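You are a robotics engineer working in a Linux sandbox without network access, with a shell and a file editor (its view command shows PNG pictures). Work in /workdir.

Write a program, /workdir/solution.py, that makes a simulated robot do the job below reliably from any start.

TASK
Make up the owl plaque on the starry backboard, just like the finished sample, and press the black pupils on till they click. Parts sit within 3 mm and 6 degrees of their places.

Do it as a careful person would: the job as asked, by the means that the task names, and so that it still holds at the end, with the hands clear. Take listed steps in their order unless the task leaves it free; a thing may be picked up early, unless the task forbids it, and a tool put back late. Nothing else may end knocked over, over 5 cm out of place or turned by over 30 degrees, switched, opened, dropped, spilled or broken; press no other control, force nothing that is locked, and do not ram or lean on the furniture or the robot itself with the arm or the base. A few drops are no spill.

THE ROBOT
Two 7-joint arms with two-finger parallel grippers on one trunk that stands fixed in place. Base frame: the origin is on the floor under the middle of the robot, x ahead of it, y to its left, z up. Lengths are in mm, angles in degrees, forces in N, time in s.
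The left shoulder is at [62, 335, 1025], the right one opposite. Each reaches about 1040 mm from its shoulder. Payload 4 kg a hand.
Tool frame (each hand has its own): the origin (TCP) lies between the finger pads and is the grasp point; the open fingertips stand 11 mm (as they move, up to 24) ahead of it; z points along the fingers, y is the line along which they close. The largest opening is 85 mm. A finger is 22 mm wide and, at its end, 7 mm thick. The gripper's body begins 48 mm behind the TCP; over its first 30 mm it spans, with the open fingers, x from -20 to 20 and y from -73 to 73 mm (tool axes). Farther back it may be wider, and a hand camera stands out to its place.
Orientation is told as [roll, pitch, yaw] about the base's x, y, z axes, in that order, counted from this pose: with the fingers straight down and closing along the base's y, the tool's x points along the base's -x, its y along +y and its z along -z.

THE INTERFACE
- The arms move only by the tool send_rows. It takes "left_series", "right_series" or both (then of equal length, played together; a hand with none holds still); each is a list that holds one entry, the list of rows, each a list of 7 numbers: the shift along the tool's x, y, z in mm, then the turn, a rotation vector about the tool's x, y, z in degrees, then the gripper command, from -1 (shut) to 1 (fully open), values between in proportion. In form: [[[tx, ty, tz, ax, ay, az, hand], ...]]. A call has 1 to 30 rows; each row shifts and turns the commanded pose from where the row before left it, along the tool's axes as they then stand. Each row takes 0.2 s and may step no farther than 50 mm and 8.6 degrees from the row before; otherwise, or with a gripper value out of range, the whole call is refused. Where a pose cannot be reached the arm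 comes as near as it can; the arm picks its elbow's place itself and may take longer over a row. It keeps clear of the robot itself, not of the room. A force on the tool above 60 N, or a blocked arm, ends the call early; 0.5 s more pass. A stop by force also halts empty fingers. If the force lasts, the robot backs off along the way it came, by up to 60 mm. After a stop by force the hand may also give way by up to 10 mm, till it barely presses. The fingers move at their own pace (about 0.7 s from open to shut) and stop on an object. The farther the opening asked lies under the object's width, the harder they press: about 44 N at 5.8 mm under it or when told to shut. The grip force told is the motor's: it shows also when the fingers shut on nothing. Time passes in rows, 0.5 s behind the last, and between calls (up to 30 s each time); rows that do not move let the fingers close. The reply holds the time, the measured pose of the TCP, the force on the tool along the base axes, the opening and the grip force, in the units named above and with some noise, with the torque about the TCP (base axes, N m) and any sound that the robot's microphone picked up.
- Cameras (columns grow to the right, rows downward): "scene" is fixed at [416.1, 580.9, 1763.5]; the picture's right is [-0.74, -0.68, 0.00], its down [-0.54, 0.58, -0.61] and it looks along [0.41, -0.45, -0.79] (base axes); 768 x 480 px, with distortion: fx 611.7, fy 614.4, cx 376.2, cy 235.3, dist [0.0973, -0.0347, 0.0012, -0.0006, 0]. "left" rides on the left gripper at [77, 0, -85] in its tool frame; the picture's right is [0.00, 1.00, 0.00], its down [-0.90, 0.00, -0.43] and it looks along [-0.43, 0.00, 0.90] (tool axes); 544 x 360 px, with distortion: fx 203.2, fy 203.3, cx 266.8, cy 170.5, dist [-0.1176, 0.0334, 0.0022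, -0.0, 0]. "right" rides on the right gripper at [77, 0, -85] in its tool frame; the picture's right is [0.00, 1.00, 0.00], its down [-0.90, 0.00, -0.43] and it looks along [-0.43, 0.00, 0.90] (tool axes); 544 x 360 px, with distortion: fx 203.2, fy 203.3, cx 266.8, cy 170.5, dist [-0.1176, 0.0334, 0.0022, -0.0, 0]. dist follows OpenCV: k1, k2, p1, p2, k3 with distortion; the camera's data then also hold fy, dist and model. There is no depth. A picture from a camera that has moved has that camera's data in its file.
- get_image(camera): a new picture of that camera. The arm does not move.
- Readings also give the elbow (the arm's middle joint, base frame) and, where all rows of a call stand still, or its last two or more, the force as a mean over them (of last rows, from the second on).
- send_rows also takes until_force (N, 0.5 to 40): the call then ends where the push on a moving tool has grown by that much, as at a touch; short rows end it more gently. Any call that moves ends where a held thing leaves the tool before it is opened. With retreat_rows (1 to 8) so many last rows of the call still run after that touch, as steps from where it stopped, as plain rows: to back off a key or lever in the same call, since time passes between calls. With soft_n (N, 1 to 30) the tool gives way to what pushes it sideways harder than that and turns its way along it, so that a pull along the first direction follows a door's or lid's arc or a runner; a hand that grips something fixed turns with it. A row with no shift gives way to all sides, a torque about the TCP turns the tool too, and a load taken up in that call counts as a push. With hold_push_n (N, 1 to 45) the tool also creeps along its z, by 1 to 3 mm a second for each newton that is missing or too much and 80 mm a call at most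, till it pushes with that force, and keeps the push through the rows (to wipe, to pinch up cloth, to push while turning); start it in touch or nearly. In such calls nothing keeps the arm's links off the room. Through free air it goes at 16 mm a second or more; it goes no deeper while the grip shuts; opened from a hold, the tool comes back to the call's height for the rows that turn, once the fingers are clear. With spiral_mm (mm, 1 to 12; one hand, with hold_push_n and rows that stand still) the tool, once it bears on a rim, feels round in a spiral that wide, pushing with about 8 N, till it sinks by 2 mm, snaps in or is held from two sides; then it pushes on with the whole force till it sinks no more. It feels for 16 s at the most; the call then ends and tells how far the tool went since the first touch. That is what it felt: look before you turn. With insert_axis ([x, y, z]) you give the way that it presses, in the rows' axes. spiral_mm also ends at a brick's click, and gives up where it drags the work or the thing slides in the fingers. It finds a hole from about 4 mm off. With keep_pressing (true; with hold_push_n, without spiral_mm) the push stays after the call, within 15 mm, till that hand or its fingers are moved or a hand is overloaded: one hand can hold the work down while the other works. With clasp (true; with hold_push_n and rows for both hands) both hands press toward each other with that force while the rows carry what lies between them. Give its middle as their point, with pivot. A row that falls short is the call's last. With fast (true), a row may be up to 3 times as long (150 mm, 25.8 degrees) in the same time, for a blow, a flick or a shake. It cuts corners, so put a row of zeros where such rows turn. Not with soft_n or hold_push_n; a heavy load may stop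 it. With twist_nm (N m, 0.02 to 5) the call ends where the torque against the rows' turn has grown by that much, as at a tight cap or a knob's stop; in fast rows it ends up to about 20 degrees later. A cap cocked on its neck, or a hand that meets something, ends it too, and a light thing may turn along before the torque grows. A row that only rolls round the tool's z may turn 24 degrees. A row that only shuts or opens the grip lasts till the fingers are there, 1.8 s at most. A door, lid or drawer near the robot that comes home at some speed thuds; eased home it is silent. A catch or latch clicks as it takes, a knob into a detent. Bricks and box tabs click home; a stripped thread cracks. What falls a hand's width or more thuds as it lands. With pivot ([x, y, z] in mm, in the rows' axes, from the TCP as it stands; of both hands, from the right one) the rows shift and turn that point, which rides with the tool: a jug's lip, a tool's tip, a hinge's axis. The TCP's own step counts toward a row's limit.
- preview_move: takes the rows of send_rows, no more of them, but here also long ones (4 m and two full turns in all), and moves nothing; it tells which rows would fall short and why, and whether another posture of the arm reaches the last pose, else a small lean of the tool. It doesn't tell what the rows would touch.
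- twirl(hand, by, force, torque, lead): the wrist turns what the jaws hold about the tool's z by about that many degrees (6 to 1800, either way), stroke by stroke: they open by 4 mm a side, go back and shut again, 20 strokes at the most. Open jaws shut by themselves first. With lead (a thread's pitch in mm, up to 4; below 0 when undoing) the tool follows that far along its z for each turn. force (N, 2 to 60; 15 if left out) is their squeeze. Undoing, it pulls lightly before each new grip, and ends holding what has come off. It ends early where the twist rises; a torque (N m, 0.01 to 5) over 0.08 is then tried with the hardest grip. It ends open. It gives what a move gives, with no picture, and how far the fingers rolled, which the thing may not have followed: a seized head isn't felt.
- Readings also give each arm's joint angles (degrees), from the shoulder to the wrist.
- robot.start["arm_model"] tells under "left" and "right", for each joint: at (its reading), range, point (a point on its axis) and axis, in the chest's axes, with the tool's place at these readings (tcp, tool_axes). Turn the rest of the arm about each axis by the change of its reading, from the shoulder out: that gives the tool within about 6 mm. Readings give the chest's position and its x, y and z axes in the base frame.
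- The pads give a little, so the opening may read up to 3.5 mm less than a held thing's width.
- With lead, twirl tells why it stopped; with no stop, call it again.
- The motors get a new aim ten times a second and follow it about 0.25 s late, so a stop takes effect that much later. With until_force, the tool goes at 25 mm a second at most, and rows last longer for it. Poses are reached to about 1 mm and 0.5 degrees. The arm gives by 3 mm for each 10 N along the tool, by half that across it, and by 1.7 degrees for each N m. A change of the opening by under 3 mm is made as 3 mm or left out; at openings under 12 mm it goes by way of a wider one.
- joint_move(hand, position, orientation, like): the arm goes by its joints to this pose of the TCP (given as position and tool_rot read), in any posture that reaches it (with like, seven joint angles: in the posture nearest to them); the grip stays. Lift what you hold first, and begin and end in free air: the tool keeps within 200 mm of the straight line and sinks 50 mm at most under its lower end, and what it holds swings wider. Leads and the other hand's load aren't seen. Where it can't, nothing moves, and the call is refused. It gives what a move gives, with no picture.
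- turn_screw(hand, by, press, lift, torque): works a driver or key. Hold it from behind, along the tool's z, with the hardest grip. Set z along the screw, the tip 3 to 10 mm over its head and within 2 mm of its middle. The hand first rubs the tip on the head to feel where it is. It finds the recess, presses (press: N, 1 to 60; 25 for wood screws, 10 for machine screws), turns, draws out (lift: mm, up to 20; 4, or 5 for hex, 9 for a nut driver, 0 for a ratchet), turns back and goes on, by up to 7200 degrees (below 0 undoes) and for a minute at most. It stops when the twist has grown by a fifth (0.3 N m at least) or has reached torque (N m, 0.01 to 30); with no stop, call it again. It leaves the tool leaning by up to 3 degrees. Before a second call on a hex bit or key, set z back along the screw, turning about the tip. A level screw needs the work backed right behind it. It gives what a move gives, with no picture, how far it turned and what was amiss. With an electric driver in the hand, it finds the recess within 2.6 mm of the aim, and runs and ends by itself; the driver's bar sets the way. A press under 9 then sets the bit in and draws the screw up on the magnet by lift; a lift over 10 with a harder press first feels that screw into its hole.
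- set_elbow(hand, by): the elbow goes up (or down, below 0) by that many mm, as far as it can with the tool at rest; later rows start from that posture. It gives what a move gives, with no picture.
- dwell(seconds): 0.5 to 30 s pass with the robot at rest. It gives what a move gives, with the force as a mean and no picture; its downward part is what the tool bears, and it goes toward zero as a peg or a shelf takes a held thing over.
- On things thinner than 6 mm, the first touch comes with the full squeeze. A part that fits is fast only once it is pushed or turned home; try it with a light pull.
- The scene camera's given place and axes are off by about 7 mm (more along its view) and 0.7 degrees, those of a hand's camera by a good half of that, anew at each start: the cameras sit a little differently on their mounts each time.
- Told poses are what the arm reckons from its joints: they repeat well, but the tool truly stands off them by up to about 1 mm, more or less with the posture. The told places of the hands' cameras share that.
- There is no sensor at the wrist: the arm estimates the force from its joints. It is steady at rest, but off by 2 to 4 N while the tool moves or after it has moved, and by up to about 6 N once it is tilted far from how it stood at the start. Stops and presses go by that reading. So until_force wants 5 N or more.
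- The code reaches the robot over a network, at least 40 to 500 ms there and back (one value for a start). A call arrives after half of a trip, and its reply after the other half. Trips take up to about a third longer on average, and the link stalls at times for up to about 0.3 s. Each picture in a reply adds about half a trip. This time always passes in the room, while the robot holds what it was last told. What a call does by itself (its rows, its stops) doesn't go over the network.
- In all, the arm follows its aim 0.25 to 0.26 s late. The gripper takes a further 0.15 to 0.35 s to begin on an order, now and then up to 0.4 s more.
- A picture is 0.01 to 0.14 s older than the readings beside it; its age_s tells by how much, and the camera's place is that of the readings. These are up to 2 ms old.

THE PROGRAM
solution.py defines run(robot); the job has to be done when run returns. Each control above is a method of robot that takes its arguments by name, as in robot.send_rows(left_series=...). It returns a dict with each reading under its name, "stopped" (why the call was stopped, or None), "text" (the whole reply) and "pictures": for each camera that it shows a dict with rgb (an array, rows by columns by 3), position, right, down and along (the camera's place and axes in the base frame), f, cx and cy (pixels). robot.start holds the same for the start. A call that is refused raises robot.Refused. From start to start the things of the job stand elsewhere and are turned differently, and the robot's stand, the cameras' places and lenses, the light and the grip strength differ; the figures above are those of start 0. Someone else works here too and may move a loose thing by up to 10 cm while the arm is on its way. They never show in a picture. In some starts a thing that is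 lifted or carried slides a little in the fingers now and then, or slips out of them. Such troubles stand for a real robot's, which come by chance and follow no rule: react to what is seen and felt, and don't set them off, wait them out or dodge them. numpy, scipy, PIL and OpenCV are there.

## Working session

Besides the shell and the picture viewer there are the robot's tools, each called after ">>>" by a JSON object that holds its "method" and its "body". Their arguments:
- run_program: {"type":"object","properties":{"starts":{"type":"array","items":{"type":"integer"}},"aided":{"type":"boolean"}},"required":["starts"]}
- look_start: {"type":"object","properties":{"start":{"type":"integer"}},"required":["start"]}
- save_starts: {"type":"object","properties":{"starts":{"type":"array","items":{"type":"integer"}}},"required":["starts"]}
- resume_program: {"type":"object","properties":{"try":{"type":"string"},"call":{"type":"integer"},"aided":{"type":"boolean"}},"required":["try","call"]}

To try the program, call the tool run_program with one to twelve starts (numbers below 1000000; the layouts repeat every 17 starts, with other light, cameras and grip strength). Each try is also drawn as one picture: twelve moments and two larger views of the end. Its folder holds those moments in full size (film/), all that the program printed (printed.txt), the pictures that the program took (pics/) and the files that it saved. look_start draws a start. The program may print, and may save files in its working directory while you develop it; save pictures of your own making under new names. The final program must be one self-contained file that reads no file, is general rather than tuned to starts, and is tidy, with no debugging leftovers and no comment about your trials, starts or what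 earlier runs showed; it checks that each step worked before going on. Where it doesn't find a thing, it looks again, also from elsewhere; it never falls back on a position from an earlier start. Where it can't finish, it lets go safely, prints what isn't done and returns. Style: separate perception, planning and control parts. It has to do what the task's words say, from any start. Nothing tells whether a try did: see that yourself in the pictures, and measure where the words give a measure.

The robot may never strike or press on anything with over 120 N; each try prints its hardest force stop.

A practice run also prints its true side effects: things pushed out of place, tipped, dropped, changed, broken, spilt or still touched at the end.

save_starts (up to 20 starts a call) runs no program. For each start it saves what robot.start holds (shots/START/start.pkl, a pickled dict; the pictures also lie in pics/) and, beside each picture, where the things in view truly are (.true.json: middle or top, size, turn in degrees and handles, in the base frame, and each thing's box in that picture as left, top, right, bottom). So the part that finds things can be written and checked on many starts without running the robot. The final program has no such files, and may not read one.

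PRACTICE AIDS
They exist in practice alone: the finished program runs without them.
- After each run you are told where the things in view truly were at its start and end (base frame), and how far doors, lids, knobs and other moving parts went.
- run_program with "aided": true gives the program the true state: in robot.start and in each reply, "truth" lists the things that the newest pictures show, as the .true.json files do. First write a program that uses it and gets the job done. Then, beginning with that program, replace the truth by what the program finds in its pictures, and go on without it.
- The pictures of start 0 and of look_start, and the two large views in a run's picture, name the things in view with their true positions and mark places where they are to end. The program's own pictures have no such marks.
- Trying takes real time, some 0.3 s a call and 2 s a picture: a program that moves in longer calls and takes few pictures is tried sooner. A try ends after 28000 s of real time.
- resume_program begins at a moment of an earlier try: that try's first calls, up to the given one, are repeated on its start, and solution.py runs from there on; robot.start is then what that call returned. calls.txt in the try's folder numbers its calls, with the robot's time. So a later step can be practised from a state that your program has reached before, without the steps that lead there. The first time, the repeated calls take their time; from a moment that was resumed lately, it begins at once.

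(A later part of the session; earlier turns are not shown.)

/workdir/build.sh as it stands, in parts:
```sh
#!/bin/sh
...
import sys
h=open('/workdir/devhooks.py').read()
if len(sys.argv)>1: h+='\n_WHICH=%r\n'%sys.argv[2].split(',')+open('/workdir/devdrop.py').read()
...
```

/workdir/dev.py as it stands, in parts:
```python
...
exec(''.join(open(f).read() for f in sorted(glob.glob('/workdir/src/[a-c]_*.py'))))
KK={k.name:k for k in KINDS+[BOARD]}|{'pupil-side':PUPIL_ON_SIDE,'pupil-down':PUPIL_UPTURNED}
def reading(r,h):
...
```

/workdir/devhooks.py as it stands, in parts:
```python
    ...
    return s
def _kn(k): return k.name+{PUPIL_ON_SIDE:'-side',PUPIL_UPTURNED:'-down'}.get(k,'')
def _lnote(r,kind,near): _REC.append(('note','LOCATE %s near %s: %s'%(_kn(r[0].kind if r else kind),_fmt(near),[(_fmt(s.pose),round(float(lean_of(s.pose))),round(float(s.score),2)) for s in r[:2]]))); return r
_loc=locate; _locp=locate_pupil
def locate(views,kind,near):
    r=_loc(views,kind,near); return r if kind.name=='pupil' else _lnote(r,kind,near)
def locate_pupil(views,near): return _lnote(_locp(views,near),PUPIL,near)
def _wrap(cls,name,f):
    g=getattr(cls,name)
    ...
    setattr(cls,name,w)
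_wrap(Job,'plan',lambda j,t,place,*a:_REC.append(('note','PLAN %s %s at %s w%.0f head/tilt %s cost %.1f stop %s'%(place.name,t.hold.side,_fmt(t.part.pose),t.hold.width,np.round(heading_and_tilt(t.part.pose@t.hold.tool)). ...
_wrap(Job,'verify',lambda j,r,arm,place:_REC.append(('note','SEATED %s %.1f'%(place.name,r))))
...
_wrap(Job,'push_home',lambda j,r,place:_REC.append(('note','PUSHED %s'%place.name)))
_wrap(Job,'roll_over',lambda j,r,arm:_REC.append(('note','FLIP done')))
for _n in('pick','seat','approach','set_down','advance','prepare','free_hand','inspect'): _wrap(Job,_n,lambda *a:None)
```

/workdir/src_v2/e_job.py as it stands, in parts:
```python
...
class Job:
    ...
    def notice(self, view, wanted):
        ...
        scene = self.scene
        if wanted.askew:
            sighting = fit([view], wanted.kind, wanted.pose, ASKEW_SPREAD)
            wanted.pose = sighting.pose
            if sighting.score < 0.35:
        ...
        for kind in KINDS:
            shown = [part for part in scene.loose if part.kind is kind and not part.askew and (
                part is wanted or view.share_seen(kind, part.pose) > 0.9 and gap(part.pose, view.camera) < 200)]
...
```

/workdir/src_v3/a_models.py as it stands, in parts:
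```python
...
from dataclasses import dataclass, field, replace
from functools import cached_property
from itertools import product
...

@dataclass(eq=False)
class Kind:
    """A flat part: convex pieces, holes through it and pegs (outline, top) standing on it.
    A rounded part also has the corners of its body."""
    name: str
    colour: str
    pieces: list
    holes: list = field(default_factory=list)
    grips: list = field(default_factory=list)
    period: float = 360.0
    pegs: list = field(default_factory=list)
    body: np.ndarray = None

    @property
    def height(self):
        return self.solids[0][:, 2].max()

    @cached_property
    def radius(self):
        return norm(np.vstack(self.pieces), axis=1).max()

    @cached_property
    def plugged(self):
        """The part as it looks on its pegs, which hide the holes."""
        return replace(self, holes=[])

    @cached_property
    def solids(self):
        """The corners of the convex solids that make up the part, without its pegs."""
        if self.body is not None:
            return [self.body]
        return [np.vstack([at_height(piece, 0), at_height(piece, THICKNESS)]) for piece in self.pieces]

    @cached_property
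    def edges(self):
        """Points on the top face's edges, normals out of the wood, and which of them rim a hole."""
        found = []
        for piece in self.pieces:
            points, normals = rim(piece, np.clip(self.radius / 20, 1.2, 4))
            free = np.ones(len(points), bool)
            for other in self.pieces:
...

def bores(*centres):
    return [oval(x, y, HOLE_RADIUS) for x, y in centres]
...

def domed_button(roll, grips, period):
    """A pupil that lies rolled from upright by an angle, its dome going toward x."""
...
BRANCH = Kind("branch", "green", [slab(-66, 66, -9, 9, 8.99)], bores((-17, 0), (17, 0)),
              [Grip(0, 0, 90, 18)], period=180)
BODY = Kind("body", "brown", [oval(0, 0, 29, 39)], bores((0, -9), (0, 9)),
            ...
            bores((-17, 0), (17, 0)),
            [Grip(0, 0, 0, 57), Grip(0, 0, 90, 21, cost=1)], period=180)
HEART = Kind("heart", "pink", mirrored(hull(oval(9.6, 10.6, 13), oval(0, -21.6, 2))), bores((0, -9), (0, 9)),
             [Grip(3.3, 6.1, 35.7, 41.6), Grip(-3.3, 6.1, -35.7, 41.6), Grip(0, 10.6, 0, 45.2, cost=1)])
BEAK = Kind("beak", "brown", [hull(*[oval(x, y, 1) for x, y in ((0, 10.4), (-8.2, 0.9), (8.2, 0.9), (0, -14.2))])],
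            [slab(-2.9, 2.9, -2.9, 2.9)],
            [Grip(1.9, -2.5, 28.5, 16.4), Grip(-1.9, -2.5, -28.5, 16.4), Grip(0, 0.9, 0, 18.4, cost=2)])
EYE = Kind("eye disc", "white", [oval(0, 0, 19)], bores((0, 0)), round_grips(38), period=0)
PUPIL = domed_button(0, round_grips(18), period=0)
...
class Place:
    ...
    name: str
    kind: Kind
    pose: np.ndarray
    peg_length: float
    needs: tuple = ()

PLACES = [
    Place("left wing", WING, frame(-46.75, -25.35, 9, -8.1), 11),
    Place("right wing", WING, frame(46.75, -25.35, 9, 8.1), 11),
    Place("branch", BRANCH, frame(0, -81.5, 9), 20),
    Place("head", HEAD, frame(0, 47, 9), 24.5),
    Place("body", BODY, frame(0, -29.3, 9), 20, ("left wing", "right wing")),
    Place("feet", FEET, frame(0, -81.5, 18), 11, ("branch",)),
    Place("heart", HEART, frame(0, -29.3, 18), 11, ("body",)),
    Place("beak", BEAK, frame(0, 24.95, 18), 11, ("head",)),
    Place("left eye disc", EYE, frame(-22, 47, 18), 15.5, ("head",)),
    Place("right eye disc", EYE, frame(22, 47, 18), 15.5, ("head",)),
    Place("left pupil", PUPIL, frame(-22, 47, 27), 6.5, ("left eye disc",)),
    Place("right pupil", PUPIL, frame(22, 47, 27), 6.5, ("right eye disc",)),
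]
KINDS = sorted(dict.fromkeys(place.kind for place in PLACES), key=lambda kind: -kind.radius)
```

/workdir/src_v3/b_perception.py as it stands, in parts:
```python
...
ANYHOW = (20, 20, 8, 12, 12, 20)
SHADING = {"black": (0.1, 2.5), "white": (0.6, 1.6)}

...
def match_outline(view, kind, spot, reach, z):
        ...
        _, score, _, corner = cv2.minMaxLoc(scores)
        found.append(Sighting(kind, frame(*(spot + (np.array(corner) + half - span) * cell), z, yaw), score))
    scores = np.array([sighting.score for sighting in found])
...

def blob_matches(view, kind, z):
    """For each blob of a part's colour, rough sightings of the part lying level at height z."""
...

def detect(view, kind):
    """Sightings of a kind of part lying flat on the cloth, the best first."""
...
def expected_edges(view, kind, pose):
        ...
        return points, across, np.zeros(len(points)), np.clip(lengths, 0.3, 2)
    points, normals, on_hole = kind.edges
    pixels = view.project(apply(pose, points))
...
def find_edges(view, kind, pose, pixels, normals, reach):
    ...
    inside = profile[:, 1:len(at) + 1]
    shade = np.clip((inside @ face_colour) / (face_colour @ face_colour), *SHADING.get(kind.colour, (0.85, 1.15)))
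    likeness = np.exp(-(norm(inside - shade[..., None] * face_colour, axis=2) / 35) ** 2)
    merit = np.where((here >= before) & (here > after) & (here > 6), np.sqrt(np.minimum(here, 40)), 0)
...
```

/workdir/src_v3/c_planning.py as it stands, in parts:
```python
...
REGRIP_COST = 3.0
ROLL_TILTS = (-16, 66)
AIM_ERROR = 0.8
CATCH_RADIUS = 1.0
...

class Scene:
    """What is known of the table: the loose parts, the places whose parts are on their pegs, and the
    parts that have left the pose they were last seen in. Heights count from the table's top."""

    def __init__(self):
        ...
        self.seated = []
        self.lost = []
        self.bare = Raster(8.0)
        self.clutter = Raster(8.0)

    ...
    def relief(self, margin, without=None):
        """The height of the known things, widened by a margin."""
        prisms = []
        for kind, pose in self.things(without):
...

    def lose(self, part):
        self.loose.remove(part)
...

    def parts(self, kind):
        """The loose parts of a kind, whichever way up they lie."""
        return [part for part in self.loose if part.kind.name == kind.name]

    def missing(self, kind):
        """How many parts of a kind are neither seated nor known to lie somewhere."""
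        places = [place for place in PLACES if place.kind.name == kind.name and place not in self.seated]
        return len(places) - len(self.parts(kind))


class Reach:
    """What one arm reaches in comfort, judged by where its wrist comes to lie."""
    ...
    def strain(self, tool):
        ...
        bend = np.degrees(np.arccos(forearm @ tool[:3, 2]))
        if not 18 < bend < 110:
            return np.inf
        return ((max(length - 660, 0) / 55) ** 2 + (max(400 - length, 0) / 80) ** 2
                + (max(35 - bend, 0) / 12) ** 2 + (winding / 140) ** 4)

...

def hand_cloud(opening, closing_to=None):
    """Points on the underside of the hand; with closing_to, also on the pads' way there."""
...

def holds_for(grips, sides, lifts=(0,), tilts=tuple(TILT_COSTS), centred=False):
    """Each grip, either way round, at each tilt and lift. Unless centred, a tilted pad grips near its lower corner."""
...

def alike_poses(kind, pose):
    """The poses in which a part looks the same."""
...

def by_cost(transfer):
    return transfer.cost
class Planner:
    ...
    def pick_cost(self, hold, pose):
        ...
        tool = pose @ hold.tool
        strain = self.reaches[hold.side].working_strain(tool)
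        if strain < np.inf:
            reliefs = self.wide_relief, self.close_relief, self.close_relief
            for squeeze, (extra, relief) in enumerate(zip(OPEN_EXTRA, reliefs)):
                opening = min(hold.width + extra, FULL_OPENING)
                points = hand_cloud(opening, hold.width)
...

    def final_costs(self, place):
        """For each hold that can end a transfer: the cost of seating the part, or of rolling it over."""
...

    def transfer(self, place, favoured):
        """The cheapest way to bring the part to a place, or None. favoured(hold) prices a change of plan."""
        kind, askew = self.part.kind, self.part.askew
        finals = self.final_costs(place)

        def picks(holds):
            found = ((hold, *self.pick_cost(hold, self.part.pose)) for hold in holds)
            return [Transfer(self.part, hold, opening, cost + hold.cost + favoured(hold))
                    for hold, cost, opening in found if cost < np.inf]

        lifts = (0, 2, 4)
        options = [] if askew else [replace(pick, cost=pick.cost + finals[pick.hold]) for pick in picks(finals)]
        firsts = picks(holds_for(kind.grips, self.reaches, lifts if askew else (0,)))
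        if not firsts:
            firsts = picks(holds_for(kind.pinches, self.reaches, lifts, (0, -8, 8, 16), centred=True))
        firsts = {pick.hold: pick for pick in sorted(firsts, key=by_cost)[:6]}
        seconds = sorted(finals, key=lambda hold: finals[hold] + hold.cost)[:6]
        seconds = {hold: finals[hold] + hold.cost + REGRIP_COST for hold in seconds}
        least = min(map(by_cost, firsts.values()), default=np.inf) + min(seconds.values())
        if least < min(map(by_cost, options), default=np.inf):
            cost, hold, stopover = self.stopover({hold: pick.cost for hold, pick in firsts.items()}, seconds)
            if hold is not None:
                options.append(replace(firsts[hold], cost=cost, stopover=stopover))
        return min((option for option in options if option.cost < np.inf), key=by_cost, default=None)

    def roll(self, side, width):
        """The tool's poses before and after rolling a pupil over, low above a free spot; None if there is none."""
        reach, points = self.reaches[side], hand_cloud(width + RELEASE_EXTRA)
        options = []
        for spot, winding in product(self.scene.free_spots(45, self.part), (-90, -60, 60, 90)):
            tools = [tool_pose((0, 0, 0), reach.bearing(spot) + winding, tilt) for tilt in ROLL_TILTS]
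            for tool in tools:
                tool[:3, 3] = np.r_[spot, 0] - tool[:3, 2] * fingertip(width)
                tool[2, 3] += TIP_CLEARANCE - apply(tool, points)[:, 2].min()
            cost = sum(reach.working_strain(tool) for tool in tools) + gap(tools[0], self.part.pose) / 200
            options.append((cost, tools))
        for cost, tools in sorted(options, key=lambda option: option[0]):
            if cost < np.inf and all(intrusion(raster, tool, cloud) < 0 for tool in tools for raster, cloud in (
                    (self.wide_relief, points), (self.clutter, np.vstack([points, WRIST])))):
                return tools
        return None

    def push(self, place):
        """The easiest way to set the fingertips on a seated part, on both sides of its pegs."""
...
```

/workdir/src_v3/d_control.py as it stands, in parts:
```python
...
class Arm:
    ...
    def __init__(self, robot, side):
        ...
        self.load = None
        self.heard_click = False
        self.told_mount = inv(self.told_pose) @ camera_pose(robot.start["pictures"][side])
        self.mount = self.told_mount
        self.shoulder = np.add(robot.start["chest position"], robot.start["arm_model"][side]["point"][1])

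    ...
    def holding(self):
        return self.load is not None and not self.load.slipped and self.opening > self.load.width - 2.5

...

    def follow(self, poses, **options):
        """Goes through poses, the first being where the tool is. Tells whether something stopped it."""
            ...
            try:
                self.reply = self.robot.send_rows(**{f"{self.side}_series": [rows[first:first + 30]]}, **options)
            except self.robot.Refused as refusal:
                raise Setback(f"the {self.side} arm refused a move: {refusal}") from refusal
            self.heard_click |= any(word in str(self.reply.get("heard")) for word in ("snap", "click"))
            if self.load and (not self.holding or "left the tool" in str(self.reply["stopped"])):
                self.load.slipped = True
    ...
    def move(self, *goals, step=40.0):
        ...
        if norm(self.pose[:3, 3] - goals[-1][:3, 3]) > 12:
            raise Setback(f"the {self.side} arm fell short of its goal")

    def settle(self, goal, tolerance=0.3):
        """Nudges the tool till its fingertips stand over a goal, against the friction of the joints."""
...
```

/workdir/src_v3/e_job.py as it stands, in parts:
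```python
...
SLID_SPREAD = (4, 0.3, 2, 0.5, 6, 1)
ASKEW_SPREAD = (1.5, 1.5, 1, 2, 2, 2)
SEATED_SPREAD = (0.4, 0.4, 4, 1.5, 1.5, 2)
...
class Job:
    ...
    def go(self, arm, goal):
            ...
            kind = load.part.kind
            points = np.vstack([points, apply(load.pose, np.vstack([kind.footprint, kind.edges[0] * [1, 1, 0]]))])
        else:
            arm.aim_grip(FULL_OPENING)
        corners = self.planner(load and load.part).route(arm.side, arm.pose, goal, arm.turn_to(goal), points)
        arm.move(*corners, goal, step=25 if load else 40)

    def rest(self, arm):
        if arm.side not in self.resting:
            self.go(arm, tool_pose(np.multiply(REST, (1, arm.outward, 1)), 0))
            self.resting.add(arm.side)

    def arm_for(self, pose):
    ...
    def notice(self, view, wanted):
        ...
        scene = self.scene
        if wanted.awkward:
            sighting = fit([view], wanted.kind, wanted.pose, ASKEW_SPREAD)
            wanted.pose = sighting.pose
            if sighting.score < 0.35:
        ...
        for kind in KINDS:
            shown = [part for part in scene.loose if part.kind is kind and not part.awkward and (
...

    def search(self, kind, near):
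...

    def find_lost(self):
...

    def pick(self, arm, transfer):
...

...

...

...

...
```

```bash
cd /workdir && cat > p1.py <<'E'
from ed import *
# ---------- models
cut(A,'@dataclass(eq=False)\nclass Kind','def bores','''@dataclass(eq=False)
class Kind:
    """A flat part: convex pieces, holes through it, pegs (outline, top) standing on it, and the directions
    of the flanks it can stand on. A part that is not flat has the points of its body."""
    name: str
    colour: str
    pieces: list
    holes: list = field(default_factory=list)
    grips: list = field(default_factory=list)
    period: float = 360.0
    pegs: list = field(default_factory=list)
    flanks: tuple = ()
    body: np.ndarray = None

    @property
    def height(self):
        return self.solids[0][:, 2].max()

    @cached_property
    def radius(self):
        return norm(np.vstack(self.pieces), axis=1).max()

    @cached_property
    def plugged(self):
        """The part as it looks on its pegs, which hide the holes."""
        return replace(self, holes=[])

    @cached_property
    def solids(self):
        """The corners of the convex solids that make up the part, without its pegs."""
        if self.body is not None:
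            return [self.body]
        return [np.vstack([at_height(piece, 0), at_height(piece, THICKNESS)]) for piece in self.pieces]

    @cached_property
    def skin(self):
        """Points all over the part's flanks."""
        if self.body is not None:
            return self.body
        outline = np.vstack([np.vstack([piece[::1 + len(piece) // 80], rim(piece, 1)[0]]) for piece in self.pieces])
        return np.vstack([at_height(outline, z) for z in np.linspace(0, THICKNESS, 7)])

    @cached_property
    def postures(self):
        """Each way to rest on the table, upright first: the part's pose, and the shape that it then has."""
        tips = [(90, flank) for flank in self.flanks] + [(180, 0)] * (self.body is not None)
        found = [(np.eye(4), self)]
        for roll, flank in tips:
            pose = twist([0, 0, 0, 0, roll, 0]) @ frame(yaw=-flank)
            points = apply(pose, self.skin)
            pose[:3, 3] = -np.r_[points[:, :2].mean(axis=0), points[:, 2].min()]
            outline = hull(apply(pose, self.skin)[:, :2])
            found.append((pose, Kind(self.name, self.colour, [outline], period=360 if roll == 90 else 0)))
        return found

    @cached_property
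    def edges(self):
        """Points on the top face's edges, normals out of the wood, and which of them rim a hole."""
        found = []
        for piece in self.pieces:
            points, normals = rim(piece, np.clip(self.radius / 20, 1.2, 4))
            free = np.ones(len(points), bool)
            for other in self.pieces:
                if other is not piece:
                    free &= depth_in(other, points + 0.3 * normals) < -0.8
            found.append(np.c_[points, normals, np.zeros(len(points))][free])
        for hole in self.holes:
            points, normals = rim(hole, 1.2)
            found.append(np.c_[points, -normals, np.ones(len(points))])
        found = np.vstack(found)
        return at_height(found[:, :2], THICKNESS), at_height(found[:, 2:4], 0), found[:, 4] > 0

    @cached_property
    def footprint(self):
        """A grid of points that covers the underside."""
        line = np.arange(-self.radius, self.radius, np.clip(self.radius / 10, 1.5, 6))
        grid = np.array(list(product(line, line)))
        inside = np.max([depth_in(piece, grid) for piece in self.pieces], axis=0) > 0
        return at_height(grid[inside], 0)


''')
cut(A,'def domed_button','BOARD = ','''def turned_body(profile):
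    """Points on a round body, from the (radius, height) of rings on it."""
    return np.vstack([at_height(oval(0, 0, radius), z) for radius, z in profile])


''')
sub(A,'[Grip(0, 0, 90, 18)], period=180)','[Grip(0, 0, 90, 18)], period=180, flanks=(90,))')
sub(A,'Grip(0, 0, 90, 21, cost=1)], period=180)','Grip(0, 0, 90, 21, cost=1)], period=180, flanks=(90,))')
sub(A,'Grip(0, 10.6, 0, 45.2, cost=1)])','Grip(0, 10.6, 0, 45.2, cost=1)],\n             flanks=(-35.7, 90))')
sub(A,'Grip(0, 0.9, 0, 18.4, cost=2)])','Grip(0, 0.9, 0, 18.4, cost=2)],\n            flanks=(-28.5, 49.2))')
cut(A,'EYE = Kind','STARS = ','''EYE = Kind("eye disc", "white", [oval(0, 0, 19)], bores((0, 0)), round_grips(38), period=0, flanks=(0,))
PUPIL = Kind("pupil", "black", [oval(0, 0, 8.8)], [], round_grips(18), period=0, flanks=(0,), body=turned_body(
    [*((8.8, z) for z in np.linspace(0, 9, 7)), (6.5, 10.8), (3.5, 11.7), (0.5, 12)]))

''')
cut(A,'PLACES = [','KINDS = ','''PLACES = [
    Place("head", HEAD, frame(0, 47, 9), 24.5),
    Place("beak", BEAK, frame(0, 24.95, 18), 11, ("head",)),
    Place("left eye disc", EYE, frame(-22, 47, 18), 15.5, ("head",)),
    Place("right eye disc", EYE, frame(22, 47, 18), 15.5, ("head",)),
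    Place("left wing", WING, frame(-46.75, -25.35, 9, -8.1), 11),
    Place("right wing", WING, frame(46.75, -25.35, 9, 8.1), 11),
    Place("branch", BRANCH, frame(0, -81.5, 9), 20),
    Place("feet", FEET, frame(0, -81.5, 18), 11, ("branch",)),
    Place("body", BODY, frame(0, -29.3, 9), 20, ("left wing", "right wing")),
    Place("heart", HEART, frame(0, -29.3, 18), 11, ("body",)),
    Place("left pupil", PUPIL, frame(-22, 47, 27), 6.5, ("left eye disc",)),
    Place("right pupil", PUPIL, frame(22, 47, 27), 6.5, ("right eye disc",)),
]
''')
E
sed -n 1,200p mock.py
```

```text
"""A crude stand-in for the robot, only to exercise the program's logic."""
import sys,pickle,glob,json,time,os
src=open('/workdir/solution.py').read(); G={'__name__':'sol'}
import types; M=types.ModuleType('sol'); sys.modules['sol']=M; exec(compile(src,'solution.py','exec'),M.__dict__); globals().update({k:v for k,v in M.__dict__.items() if not k.startswith('__')})
COL={'backboard':(45,70,140),'branch':(85,140,65),'body':(165,105,70),'head':(150,95,62),'wing':(45,150,145),'feet':(220,100,35),'beak':(220,100,35),'heart':(225,130,150),'eye disc':(235,232,225),'pupil':(25,25,30)}
class Mock:
    class Refused(Exception): pass
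    def __init__(s,start,events=''):
        s.start=st=pickle.load(open(f'/workdir/shots/{start}/start.pkl','rb')); s.t=0; s.rng=np.random.default_rng(start); s.events=events.split(',')
        T={}
        for f in glob.glob(f'/workdir/shots/{start}/pics/*.true.json'):
            d=json.load(open(f)); d=d if isinstance(d,list) else d.get('things',list(d.values())[0])
            for x in d: T[(x['name'],tuple(x['centre']))]=x
        s.parts=[]
        for (n,c),x in T.items():
            if 'sample' in n or 'bag' in n or 'gift' in n: continue
            for k in KINDS+[BOARD]:
                if k.name in n: s.parts.append([k,frame(c[0],c[1],0,x['yaw'])])
        s.board=[p for p in s.parts if p[0] is BOARD][0]; s.tool={}; s.mount={}; s.open={}; s.held={}; s.carried=0; s.snapped=[]
        for h in('left','right'):
            a=Arm(s,h); s.tool[h]=a.pose; s.mount[h]=a.mount; s.open[h]=85.; s.held[h]=None
        s.reach={h:Arm(s,h).reach for h in s.tool}; s.npick=0
    def reply(s,stopped=None,**k):
        r=dict(stopped=stopped,t=round(s.t,1),text='',**k)
        for h,T in s.tool.items():
            r[h+'_position']=list(T[:3,3]+[0,0,760]); r[h+'_tool_rot']=list(Rotation.from_matrix(T[:3,:3]*[-1,1,-1]).as_euler('xyz',degrees=True)); r[h+'_grip_width']=s.open[h]
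            r[h+'_joint angles']=[0]*6+[s.reach[h].winding(T)*(-1 if h=='left' else 1)]; r[h+'_wrist_force']=[0,0,0]
        return r
    def relief(s,skip,pegs=True):
        sc=Scene(); sc.loose=[Part(k if pegs else Kind(k.name,k.colour,k.pieces,body=k.body),p[1]) for p in s.parts for k in [p[0]] if p is not skip]; return sc.relief(0)
    def floor(s,p,T):
        for pl in PLACES:
            if pl.kind is p[0] and gap(s.board[1]@pl.pose,T)<1.2: return pl.pose[2,3],True
        return s.relief(p).at(apply(T,p[0].footprint)).max(),False
    def drop(s,h,tumble=False):
        p=s.held[h][0]; s.held[h]=None; z,seat=s.floor(p,p[1]); T=levelled(p[1],z)
        if z>0 and not seat:
            from scipy.optimize import linprog
            f=p[0].footprint; hh=s.relief(p).at(apply(T,f)); r=linprog([1,0,0],-np.c_[np.ones(len(f)),f[:,:2]],-hh,bounds=[(0,None),(-.6,.6),(-.6,.6)]).x
            T=levelled(T,r[0])@twist([0,0,0,np.degrees(np.arctan(r[2])),-np.degrees(np.arctan(r[1])),0])
        p[1]=T
        if tumble: print('  MOCK drop',p[0].name,np.round(T[:3,3],1),round(yaw_of(T)),'lean %.0f'%lean_of(T))
    def send_rows(s,until_force=None,**k):
        h='left' if 'left_series' in k else 'right'; rows=k[h+'_series'][0]; heard=None; assert len(rows)<=30
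        for r in rows:
            assert norm(r[:3])<=50 and norm(r[3:6])<=8.6,r
            s.t+=.2; T=s.tool[h]@twist(r[:6]); want=(r[6]+1)*42.5
            if s.held[h] and want>s.open[h]: s.drop(h)
            if not s.held[h]:
                was,s.open[h]=s.open[h],want
                if want<1:
                    for p in s.parts:
                        if p[0] is BOARD: continue
                        c=apply(inv(T)@p[1],np.vstack([np.vstack([p[0].footprint,p[0].edges[0]*[1,1,0]])+[0,0,z] for z in(3,6,9)])); c=c[(abs(c[:,0])<11)&(abs(c[:,1])<was/2+1)&(c[:,2]<fingertip(was)+1)&(c[:,2]>-10)]
                        if len(c)>3:
                            p[1]=T@frame(y=-(c[:,1].max()+c[:,1].min())/2)@inv(T)@p[1]; s.open[h]=np.ptp(c[:,1]); s.held[h]=(p,inv(T)@p[1]); s.npick+=1; s.carried=0; break
            if s.held[h]:
                p,H=s.held[h]; P=T@H; s.carried+=gap(T,s.tool[h]); ev=lambda n:f'{n}{s.npick}' in s.events and not s.events.remove(f'{n}{s.npick}')
                if s.carried>60 and ev('slip') or gap(P,s.board[1])<75 and ev('onboard'):
                    p[1]=P@frame(yaw=25); s.drop(h,True); s.open[h]=0; s.tool[h]=T; return s.reply('the held thing left the tool')
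                if s.carried>60 and ev('slide'): H=twist([2.5,0,1,0,3,0])@H; s.held[h]=(p,H); P=T@H; print('  MOCK slide',p[0].name)
                if until_force:
                    z,seat=s.floor(p,P)
                    if P[2,3]<z:
                        s.tool[h]=raised(T,z-P[2,3]); p[1]=s.tool[h]@H
                        if seat and p[0] is PUPIL and until_force>12 and id(p) not in s.snapped and not 'nosnap' in s.events: s.snapped.append(id(p)); heard='snap'
                        return s.reply('force',heard=heard)
                p[1]=P
            elif until_force:
                d=intrusion(s.relief(None),T,hand_cloud(s.open[h]))
                if d>0: s.tool[h]=raised(T,d); return s.reply('force',heard='snap' if until_force>12 else None)
            s.tool[h]=T
        return s.reply()
    def get_image(s,camera):
        h=camera; p=dict(s.start['pictures'][h]); C=s.tool[h]@s.mount[h]; v=View(p,s.tool[h],s.mount[h],s.open[h]); Z=3
        im=np.zeros((360*Z,544*Z,3),np.uint8); im[:]=(90,60,40)
        def poly(P,c,convex=False):
            if (apply(inv(C),P)[:,2]<5).any(): return
            uv=v.project(P); uv=hull(uv) if convex else uv; cv2.fillPoly(im,[np.int32(((uv+.5)*Z-.5)*16)],tuple(map(float,c)),cv2.LINE_8,4)
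        for x in range(380,1100,30):
            for y in range(-750,750,30): poly(at_height(slab(x,x+30,y,y+30)[::4],0) if 0 else np.array([[x,y,0],[x+30,y,0],[x+30,y+30,0],[x,y+30,0]],float),(205,185,75))
        def dense(o): c=np.vstack([o,o[:1]]); return np.vstack([np.linspace(a,b,1+int(norm(b-a)/5),endpoint=False) for a,b in zip(c,c[1:])])
        for k,T in sorted(s.parts,key=lambda p:p[1][2,3]):
            c=np.array(COL[k.name])
            for o in k.solids: poly(apply(T,o),c*.6,True)
            if k.body is not None: continue
            for o in k.pieces: poly(apply(T,at_height(dense(o),9)),c)
            for o in k.holes: poly(apply(T,at_height(o,9)),c*.35)
            if k is BOARD:
                for x,y,_ in STARS: poly(apply(T,at_height(oval(x,y,1.1,count=12),9)),(250,250,245))
            for o,top in k.pegs: poly(apply(T,np.vstack([at_height(o,9),at_height(o,top)])),(190,150,110),True)
        im=cv2.resize(im,(544,360),interpolation=cv2.INTER_AREA); im[v.shadow_of(hand_solids(s.open[h]),s.tool[h])>0]=(45,45,42)
        im=np.uint8(np.clip(cv2.GaussianBlur(im,(0,0),.6)+s.rng.normal(0,2,im.shape),0,255))
        p.update(rgb=im,position=C[:3,3]+[0,0,760],right=C[:3,0],down=C[:3,1],along=C[:3,2]); s.n=getattr(s,'n',0)+1
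        if f'move{s.npick}' in s.events and s.tool[h][2,3]<100:
            q=min((q for q in s.parts if q[0] is not BOARD),key=lambda q:gap(q[1],s.tool[h]))
            if q[1][2,3]==0 and gap(q[1],s.tool[h])<20: s.events.remove(f'move{s.npick}'); q[1]=frame(45,30)@q[1]; print('  MOCK move',q[0].name)
        if f'board{s.npick}' in s.events:
            s.events.remove(f'board{s.npick}'); D=frame(20,30)@s.board[1]@frame(yaw=10)@inv(s.board[1]); print('  MOCK board')
            for q in s.parts:
                if q is s.board or 8<q[1][2,3]<28 and not any(x and x[0] is q for x in s.held.values()): q[1]=D@q[1]
        return s.reply(pictures={h:p})
if __name__=='__main__':
    os.makedirs('/workdir/runs/mock',exist_ok=True); os.chdir('/workdir/runs/mock')
    m=Mock(int(sys.argv[1]),sys.argv[2] if len(sys.argv)>2 else ''); print(len(m.parts),'things'); M.run(m)
```

```bash
cd /workdir && python3 p1.py && cat > p2.py <<'E'
from ed import *
sub(A,'from functools import cached_property','from functools import cached_property, lru_cache')
# ---------- perception
sub(B,'SHADING = {','STEEP = 50.0\nSHADING = {')
sub(B,'''    kind: Kind
    pose: np.ndarray
    score: float''','''    pose: np.ndarray
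    score: float''')
sub(B,'Sighting(kind, ','Sighting(',0)
cut(B,'def blob_matches','def detect','''def blob_matches(view, kind, z, near=None):
    """For each blob of a part's colour, or each near a pose, rough sightings of the part lying level at height z."""
    count, _, stats, middles = cv2.connectedComponentsWithStats(np.uint8(view.masks[kind.colour]))
    area = cv2.contourArea(np.float32(hull(*kind.pieces)))
    for label in range(1, count):
        spot, right, below = view.on_plane(middles[label] + np.array([[0, 0], [1, 0], [0, 1]]), z + THICKNESS)
        pixel_area = abs(np.cross(right - spot, below - spot)[2])
        blob_area = stats[label, cv2.CC_STAT_AREA] * pixel_area
        if pixel_area < 9 and 0.35 * area < blob_area < 20 * area and (near is None or gap(frame(*spot), near) < 180):
            reach = 0.4 * kind.radius + 3 + np.sqrt(max(blob_area - 1.8 * area, 0))
            yield [rough for rough in match_outline(view, kind, spot[:2], reach, z) if rough.score > 0.45]


''')
cut(B,'def locate(','    points, normals, on_hole = kind.edges','''def locate(views, kind, near, relief):
    """Sightings, from views of several sides, of a part in any posture, on or against the things of a relief.

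    The likeliest comes first. Where outlines are much alike, lying at rest and a pupil's hole speak for one.
    """
    ranked = []
    for (posture, shape), view, z in product(kind.postures, views, (1, 12, 24)):
        for rough in (rough for matches in blob_matches(view, shape, z, near) for rough in matches):
            alone = fit([view], kind, rough.pose @ posture, ANYHOW, rough.pose)
            free = fit(views, kind, alone.pose, ANYHOW, alone.pose @ inv(posture), (9, 7, 5, 4, 2.5, 1.5))
            base = free.pose @ inv(posture)
            base = levelled(base, np.percentile(relief.at(apply(base, shape.footprint)), 75))
            at_rest = fit(views, kind, base @ posture, axes=base)
            best = at_rest if at_rest.score > free.score - 0.08 else free
            merit = best.score - lean_of(best.pose @ inv(posture)) / 200
            if kind is PUPIL and lean_of(best.pose) > 135:
                merit += 0.15 if shows_hole(views, best.pose) else -1
            ranked.append((merit, best))
    return [sighting for merit, sighting in sorted(ranked, key=lambda entry: -entry[0]) if merit > 0]


def shows_hole(views, pose):
    """Whether the flat back of a pupil at this pose is darker in the middle, as its hole makes it."""
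    def brightness(view, radius):
        ring = apply(pose, at_height(oval(0, 0, radius, count=16), 0))
        return view.sample(view.smooth, view.project(ring)).mean(axis=1) + 1

    return np.median([brightness(view, 1.2).mean() / np.percentile(brightness(view, 5.8), 25) for view in views]) < 0.85


def silhouette(view, kind, pose):
    """Points of a part that are evenly spread round its convex outline in a picture, and the outward normals there."""
    pixels = view.project(apply(pose, kind.skin))
    order = cv2.convexHull(np.float32(pixels), returnPoints=False)[:, 0]
    closed = np.r_[order, order[0]]
    chords = np.diff(pixels[closed], axis=0)
    run = np.r_[0, np.cumsum(norm(chords, axis=1))]
    stations = (np.arange(48) + 0.5) * run[-1] / 48
    points = np.stack([np.interp(stations, run, values) for values in kind.skin[closed].T], 1)
    chords = chords[np.searchsorted(run, stations) - 1]
    return points, np.c_[chords[:, 1], -chords[:, 0]] / norm(chords, axis=1)[:, None]


def expected_edges(view, kind, pose):
    """A part's edge points; in the picture, their outward normals and the width of the flank beyond
    them; and how far each can be trusted. A rounded or steeply leaning part shows by its outline alone."""
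    if kind.body is not None or lean_of(pose) > STEEP:
        points, across = silhouette(view, kind, pose)
        return points, across, np.zeros(len(points)), np.ones(len(points))
''')
sub(B,'''    shade = np.clip((inside @ face_colour) / (face_colour @ face_colour), *SHADING.get(kind.colour, (0.85, 1.15)))
''','''    shading = SHADING.get(kind.colour, (0.6, 1.7) if lean_of(pose) > STEEP else (0.85, 1.15))
    shade = np.clip((inside @ face_colour) / (face_colour @ face_colour), *shading)
''')
# ---------- planning
sub(C,'ROLL_TILTS = (-16, 66)\n','RELEASE_LEANS = [*product((0, -16, 16, 33, 50, 66), (0,)), *product((0, 25), (-45, -22, 22, 45))]\n')
cut(C,'    @property\n    def askew','class Scene','''    @property
    def askew(self):
        """Whether it lies otherwise than flat and upright on the cloth."""
        return self.pose[2, 3] > 2.5 or lean_of(self.pose) > 6


''')
sub(C,'''    """What is known of the table: the loose parts, the places whose parts are on their pegs, and the
    parts that have left the pose they were last seen in. Heights count from the table's top."""''','''    """What is known of the table: the loose parts, the places whose parts are on their pegs, the parts
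    that have left the pose they were last seen in, and the tool poses of grips that have failed."""''')
sub(C,'''        self.lost = []
''','''        self.lost = []
        self.botched = []
''')
cut(C,'        prisms = []','    def lose(','''        solids = [apply(pose, solid) for kind, pose in self.things(without)
                  for solid in kind.solids + [at_height(*peg) for peg in kind.pegs]]
        raster = Raster(1.0)
        for corners in sorted(solids, key=lambda corners: corners[:, 2].max()):
            raster.paint(hull(corners[:, :2]), corners[:, 2].max())
        return raster.grown(margin)

    def on_table(self, pose):
        return depth_in(hull(self.bare.centres()[self.bare.values > 0]), [pose[:2, 3]])[0] > 0

    def is_free(self, pose):
        return self.on_table(pose) and self.relief(2).at(pose[:3, 3]) == 0

    def bears(self, kind, pose, relief):
        """Whether a part can rest at a pose: on the table, on low things, neither sunk in them nor afloat."""
        points = apply(pose, np.vstack([kind.skin, kind.footprint]))
        known, clutter = relief.at(points), self.clutter.at(points)
        sunk = np.percentile(points[:, 2] - known, 20) < -3
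        afloat = (points[:, 2] - np.maximum(known, clutter)).min() > 5
        return not (sunk or afloat) and np.median(clutter) <= 30 and self.on_table(pose)

''')
cut(C,'    def parts(self','class Reach','''    def parts(self, kind):
        return [part for part in self.loose if part.kind is kind]

    def missing(self, kind):
        """How many parts of a kind are neither seated nor known to lie somewhere."""
        return sum(place.kind is kind and place not in self.seated for place in PLACES) - len(self.parts(kind))


''')
sub(C,'if not 18 < bend < 110','if not 26 < bend < 110')
sub(C,'(max(35 - bend, 0) / 12) ** 2','(max(42 - bend, 0) / 12) ** 2')
sub(C,'def hand_cloud(','@lru_cache(maxsize=512)\ndef hand_cloud(')
cut(C,'def holds_for','def alike_poses','''def holds_for(grips, sides):
    """Each grip, either way round, at each tilt. A tilted pad grips near its lower corner."""
    for side, grip, turn, tilt in product(sides, grips, (90, -90), TILT_COSTS):
        tool = tool_pose((0, 0, 0), grip.angle + turn, tilt)
        low_side = -1 if tilt >= 0 else 1
        inset = min(PAD_HALF_WIDTH, 1.7 / np.tan(np.radians(abs(tilt) + 1e-3)))
        middle = frame(grip.x, grip.y, grip.height + TIP_CLEARANCE, grip.angle + turn)
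        corner = apply(tool, (low_side * PAD_HALF_WIDTH, 0, fingertip(grip.width - 1)))
        tool[:3, 3] = apply(middle, (low_side * inset, 0, 0)) - corner
        yield Hold(side, grip.width, tool, grip.cost + TILT_COSTS[tilt])


def bite(tips, skin):
    """How pads that end at a pose would close on a part's skin: the tool's pose, the width, and a cost
    that grows where they meet it aslant, not opposite each other, off its middle or only with their rims."""
    points = apply(inv(tips), skin)
    inset = np.minimum(PAD_HALF_WIDTH - np.abs(points[:, 0]), -points[:, 2])
    touched, well_in = points[inset > 0], points[inset > 2.5]
    if len(well_in) < 4 or not 6 < np.ptp(touched[:, 1]) < 77:
        return tips, 0.0, np.inf
    low, high = touched[:, 1].min(), touched[:, 1].max()
    slant = max(well_in[:, 1].min() - low, high - well_in[:, 1].max()) / 2.5
    near, far = (touched[np.abs(touched[:, 1] - end) < 0.8][:, ::2] for end in (low, high))
    skew = norm(np.max([near.min(axis=0) - far.max(axis=0), far.min(axis=0) - near.max(axis=0), (0, 0)], axis=0))
    depth = min(-near[:, 1].min(), -far[:, 1].min())
    cost = 8 * slant + 15 * skew / (high - low) + abs(points[:, 0].mean()) / 12 + 0.6 * max(7 - depth, 0)
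    tool = tips @ frame(0, (low + high) / 2, -fingertip(high - low - 1))
    return tool, high - low, cost if slant < 0.45 and skew < 0.3 * (high - low) else np.inf


@lru_cache
def leaning(tilt, roll):
    """The tool at the origin, leaning forward by tilt and sideways by roll."""
    return tool_pose((0, 0, 0), 0, tilt) @ twist([0, 0, 0, roll, 0, 0])


def flattest_release(kind, hold):
    """The lean of the tool that leaves a held part nearest to level, and a cost for what is left."""
    upness = np.array([leaning(*lean)[2, :3] for lean in RELEASE_LEANS]) @ hold.tool[2, :3]
    left = np.degrees(np.arccos(np.clip(upness if kind is PUPIL else np.abs(upness), -1, 1)))
    costs = left / 12 + np.abs(RELEASE_LEANS).sum(axis=1) / 50
    return leaning(*RELEASE_LEANS[costs.argmin()]), costs.min()


''')
cut(C,'@dataclass\nclass Transfer','def by_cost','''@dataclass
class Transfer:
    """A planned pick. A part that needs a second grip has a pose to stop over in; a rescue only lays it flat."""
    part: Part
    hold: Hold
    opening: float
    cost: float
    stopover: np.ndarray = None
    rescue: bool = False


''')
sub(C,'''        strain = self.reaches[hold.side].working_strain(tool)
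        if strain < np.inf:
            reliefs''','''        strain = self.reaches[hold.side].working_strain(tool)
        if strain < np.inf:
            strain += sum(1.5 for tried in self.scene.botched
                          if gap(tool, tried) < 8 and abs(tool[:3, 1] @ tried[:3, 1]) > 0.93)
            reliefs''')
cut(C,'    def final_costs','    def push(','''    def transfer(self, place, favoured):
        """The cheapest way to bring the part to a place, or None. favoured(hold) prices a change of plan."""
        if self.part.askew:
            return self.rescue(favoured)
        kind = self.part.kind
        seats, known, picks = {}, {}, []
        for hold in holds_for(kind.grips, self.reaches):
            key = hold if kind.period else (hold.side, hold.cost)
            if key not in known:
                known[key] = self.best_seat(hold, place)[0]
            seats[hold] = known[key]
            cost, opening = self.pick_cost(hold, self.part.pose)
            picks.append(Transfer(self.part, hold, opening, cost + hold.cost + favoured(hold)))
        best = min((replace(pick, cost=pick.cost + seats[pick.hold]) for pick in picks), key=by_cost)
        firsts = {pick.hold: pick for pick in sorted(picks, key=by_cost)[:6]}
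        seconds = sorted(seats, key=lambda hold: seats[hold] + hold.cost)[:6]
        seconds = {hold: seats[hold] + hold.cost + REGRIP_COST for hold in seconds}
        if min(map(by_cost, picks)) + min(seconds.values()) < best.cost:
            cost, hold, stopover = self.stopover({hold: pick.cost for hold, pick in firsts.items()}, seconds)
            if cost < best.cost:
                best = replace(firsts[hold], cost=cost, stopover=stopover)
        return best if best.cost < np.inf else self.rescue(favoured)

    def pinches(self):
        """Holds all over the part, upright or square to it, each as deep as the things round it allow."""
        pose = self.part.pose
        skin = apply(pose, self.part.kind.skin)
        bases = [np.eye(4), pose] if 6 < lean_of(pose) < STEEP else [np.eye(4)]
        for base, heading, tilt in product(bases, np.arange(0, 180, 7.5), (0, -16, 16)):
            axes = base @ tool_pose((0, 0, 0), heading, tilt)
            x, _, z = apply(inv(axes), skin).T
            for middle, extra in product(np.linspace(x.min(), x.max(), 11)[1:-1], OPEN_EXTRA[1:]):
                tips = axes @ frame(middle, 0, z[np.abs(x - middle) < PAD_HALF_WIDTH].max())
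                tool, width, _ = bite(tips, skin)
                if width:
                    depth = intrusion(self.close_relief, tool, hand_cloud(round(width + extra), round(width)))
                    tool, width, cost = bite(raised(tips, max(depth + TIP_CLEARANCE, 0)), skin)
                    for side, turn in product(self.reaches, (0, 180)) if cost < np.inf else ():
                        yield Hold(side, width, inv(pose) @ tool @ frame(yaw=turn), cost + abs(tilt) / 30)

    def rescue(self, favoured):
        """The cheapest way to take a part that lies awkwardly and lay it flatter on the cloth, or None."""
        priced = [(hold.cost + flattest_release(self.part.kind, hold)[1], hold) for hold in self.pinches()]
        best = None
        for price, hold in sorted(priced, key=lambda entry: entry[0]):
            if best is not None and price > best.cost:
                break
            cost, opening = self.pick_cost(hold, self.part.pose)
            cost += price + favoured(hold)
            if cost < (np.inf if best is None else best.cost):
                best = Transfer(self.part, hold, opening, cost, rescue=True)
        return best

    def landing(self, hold):
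        """The tool's poses, upright and leaning, to let a rescued part go in, just over a free spot; or None."""
        kind, reach = self.part.kind, self.reaches[hold.side]
        skin = apply(inv(hold.tool), kind.skin)
        points = np.vstack([hand_cloud(hold.width + RELEASE_EXTRA), skin])
        stances = [frame(*-apply(lean, skin).mean(axis=0)[:2], TIP_CLEARANCE - apply(lean, points)[:, 2].min()) @ lean
                   for lean in (leaning(0, 0), flattest_release(kind, hold)[0])]
        options = []
        for spot, winding in product(self.scene.free_spots(kind.radius + 35, self.part), range(-120, 121, 30)):
            tools = [frame(*spot, 0, reach.bearing(spot) + winding) @ stance for stance in stances]
            far_out = max(spot[0] - 550, 0) + gap(tools[0], self.part.pose)
            options.append((sum(map(reach.working_strain, tools)) + far_out / 200, tools))
        for cost, tools in sorted(options, key=lambda option: option[0]):
            if cost < np.inf and all(intrusion(raster, tool, np.vstack([points, WRIST])) < 0
                                     for tool in tools for raster in (self.wide_relief, self.clutter)):
                return tools
        return None

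''')
# ---------- control
sub(D,'self.opening > self.load.width - 2.5','self.opening > self.load.width / 2')
sub(D,'''        self.heard_click = False
        self.told_mount''','''        self.heard_click = False
        self.fell_short = False
        self.easy_posture = None
        self.told_mount''')
sub(D,'''    @property
    def load_pose''','''    @property
    def tangled(self):
        """Whether the arm has got into a posture that keeps it from its goals, such as a flipped wrist."""
        return self.easy_posture is not None and (self.fell_short or self.read("joint angles")[5] < 0)

    @property
    def load_pose''')
sub(D,'''    def follow(self''','''    def order(self, control, **arguments):
        try:
            self.reply = control(**arguments)
        except self.robot.Refused as refusal:
            raise Setback(f"the {self.side} arm refused a move: {refusal}") from refusal

    def follow(self''')
sub(D,'''            try:
                self.reply = self.robot.send_rows(**{f"{self.side}_series": [rows[first:first + 30]]}, **options)
            except self.robot.Refused as refusal:
                raise Setback(f"the {self.side} arm refused a move: {refusal}") from refusal
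''','''            self.order(self.robot.send_rows, **{f"{self.side}_series": [rows[first:first + 30]]}, **options)
''')
sub(D,'''> 12:
            raise Setback(f"the {self.side} arm fell short of its goal")
''','''> 12:
            self.fell_short = True
            raise Setback(f"the {self.side} arm fell short of its goal")

    def note_posture(self):
        """Keeps the first posture noted, to go back to when tangled."""
        if self.easy_posture is None:
            self.easy_posture = {"position": self.read("position"), "orientation": self.read("tool_rot"),
                                 "like": self.read("joint angles")}

    def untangle(self):
        """Rises well clear of the table, and goes back to the noted posture by the joints."""
        self.fell_short = False
        for _ in range(4):
            self.follow(between(self.pose, raised(self.pose, np.clip(300 - self.pose[2, 3], 0, 100)), 0, 20, 8))
        self.order(self.robot.joint_move, hand=self.side, **self.easy_posture)
''')
# ---------- job
sub(J,'''        else:
            arm.aim_grip(FULL_OPENING)
        corners''','''        else:
            arm.aim_grip(FULL_OPENING)
            if arm.tangled:
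                arm.untangle()
        corners''')
sub(J,'np.vstack([kind.footprint, kind.edges[0] * [1, 1, 0]])','np.vstack([kind.footprint, kind.skin[::5]])')
sub(J,'''            self.resting.add(arm.side)
''','''            arm.note_posture()
            self.resting.add(arm.side)
''')
sub(J,'ASKEW_SPREAD = (1.5, 1.5, 1, 2, 2, 2)','ASKEW_SPREAD = (1, 1, 0.3, 0.3, 0.3, 1)')
sub(J,'''        if wanted.awkward:
            sighting = fit([view], wanted.kind, wanted.pose, ASKEW_SPREAD)
''','''        if wanted.askew:
            sighting = fit([view], wanted.kind, wanted.pose, ASKEW_SPREAD, frame(*wanted.pose[:3, 3]))
''')
sub(J,'part.kind is kind and not part.awkward and','part.kind is kind and not part.askew and')
cut(J,'    def search(','    def find_lost','''    def sight(self, kind, near):
        """Sightings of a part that is not yet known, from three sides round a pose; the likeliest first."""
        scene = self.scene
        views = list(self.tour(self.arm_for(near), levelled(near, 0), INSPECTION_VIEWS))
        if gap(near, scene.board) < 200:
            any(self.track_board(view) for view in reversed(views))
        things, relief = scene.things(), scene.relief(0)
        return [sighting for sighting in locate([view.unexplained(things) for view in views], kind, near, relief)
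                if sighting.score > FOUND_SCORE and scene.bears(kind, sighting.pose, relief)
                and not any(other is kind and gap(pose, sighting.pose) < 12 for other, pose in things)]

    def search(self, kind, near):
        """Looks for a missing part round a pose, and more closely if it shows up far from there."""
        sightings = self.sight(kind, near)
        if sightings and gap(sightings[0].pose, near) > 70:
            sightings = self.sight(kind, sightings[0].pose)
        if sightings:
            self.scene.add(kind, sightings[0].pose)

''')
cut(J,'    def pick(','    @staticmethod\n    def see_grip','''    def pick(self, arm, transfer):
        """Grips a part, and sees how it sits in the fingers. After a failure the part has to be found anew."""
        part, hold = transfer.part, transfer.hold
        tool = part.pose @ hold.tool
        try:
            self.close_on(arm, tool, transfer)
            exact = transfer.stopover is None and not transfer.rescue
            pose = self.see_grip(arm.look(), part, hold) if exact else inv(arm.pose) @ part.pose
        except Setback:
            self.scene.botched.append(tool)
            self.scene.lose(part)
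            raise
        arm.load = Load(part, hold, pose, arm.opening)

    @staticmethod
    def close_on(arm, tool, transfer):
        """Lowers the open fingers to a pose round a part, and shuts them."""
        name, width = transfer.part.kind.name, transfer.hold.width
        arm.aim_grip(transfer.opening)
        arm.move(raised(tool, 18), step=10)
        arm.settle(raised(tool, 18), tolerance=0.6)
        touched = arm.lower(arm.pose[2, 3] - tool[2, 3], step=3)
        height = arm.pose[2, 3] - tool[2, 3]
        if touched and height > (3.5 if transfer.rescue else 2):
            raise Setback(f"the fingers met something over the {name}")
        if abs(height) > 0.6 and not (touched and transfer.rescue):
            arm.move(tool)
        arm.grip(0)
        if not (4 if transfer.rescue else max(width - 5, 2)) < arm.opening < width + (4 if transfer.rescue else 2.5):
            raise Setback(f"the grip on the {name} is {arm.opening:.0f} mm wide")

''')
cut(J,'    def roll_over','    def line_up','''    def lay_flat(self, arm):
        """Leans a rescued part toward level just over the cloth, lets it go and draws the fingers back."""
        part = arm.load.part
        tools = self.planner(part).landing(arm.load.actual_hold)
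        if tools is None:
            raise Setback(f"there is no room to lay the {part.kind.name} down")
        upright, leaned = tools
        self.travel(arm, raised(upright, 25))
        arm.move(raised(leaned, 20), step=15)
        arm.lower(arm.pose[2, 3] - leaned[2, 3])
        part.pose = arm.load_pose
        arm.load = None
        self.scene.loose.remove(part)
        arm.grip(arm.opening + 1 + RELEASE_EXTRA)
        arm.move(raised(leaned @ frame(z=-22), 2), step=5)
        arm.move(raised(leaned @ frame(z=-22), 25), raised(upright, 50))
        self.search(part.kind, part.pose)

''')
sub(J,'''            elif transfer.part.kind in OVERTURNED:
                self.roll_over(arm)''','''            elif transfer.rescue:
                self.lay_flat(arm)''')
# dev files
sub('/workdir/dev.py',"|{'pupil-side':PUPIL_ON_SIDE,'pupil-down':PUPIL_UPTURNED}","|{'pupil-side':PUPIL,'pupil-down':PUPIL}")
H='/workdir/devhooks.py'
cut(H,'def _kn','def _wrap','''def _kn(k): return k.name
def _sight(j,r,kind,near): _REC.append(('note','LOCATE %s near %s: %s'%(kind.name,_fmt(near),[(_fmt(s.pose),round(float(lean_of(s.pose))),round(float(s.score),2)) for s in r[:2]])))
''')
sub(H,"_wrap(Job,'roll_over',lambda j,r,arm:_REC.append(('note','FLIP done')))","_wrap(Job,'lay_flat',lambda j,r,arm:_REC.append(('note','FLIP done')))\n_wrap(Job,'sight',_sight)\n_wrap(Arm,'untangle',lambda *a:_REC.append(('note','FLIP untangled')))")
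sub(H,"None if t.stopover is None else _fmt(t.stopover)","('RESCUE' if t.rescue else None) if t.stopover is None else _fmt(t.stopover)")
sub('/workdir/mock.py',"[0]*6+[","[1]*6+[")
E
python3 p2.py && ./build.sh && grep -n "awkward\|OVERTURNED\|\.kind\b.*sighting\|sighting.kind" src/*.py
```

```text
2046 final.py
src/c_planning.py:142:        """A cost for an awkward pose; infinite for one out of reach."""
src/c_planning.py:384:        """The cheapest way to take a part that lies awkwardly and lay it flatter on the cloth, or None."""
src/e_job.py:112:                refuted = any(part.kind is kind and gap(part.pose, sighting.pose) < 20 for part in self.vacated)
```

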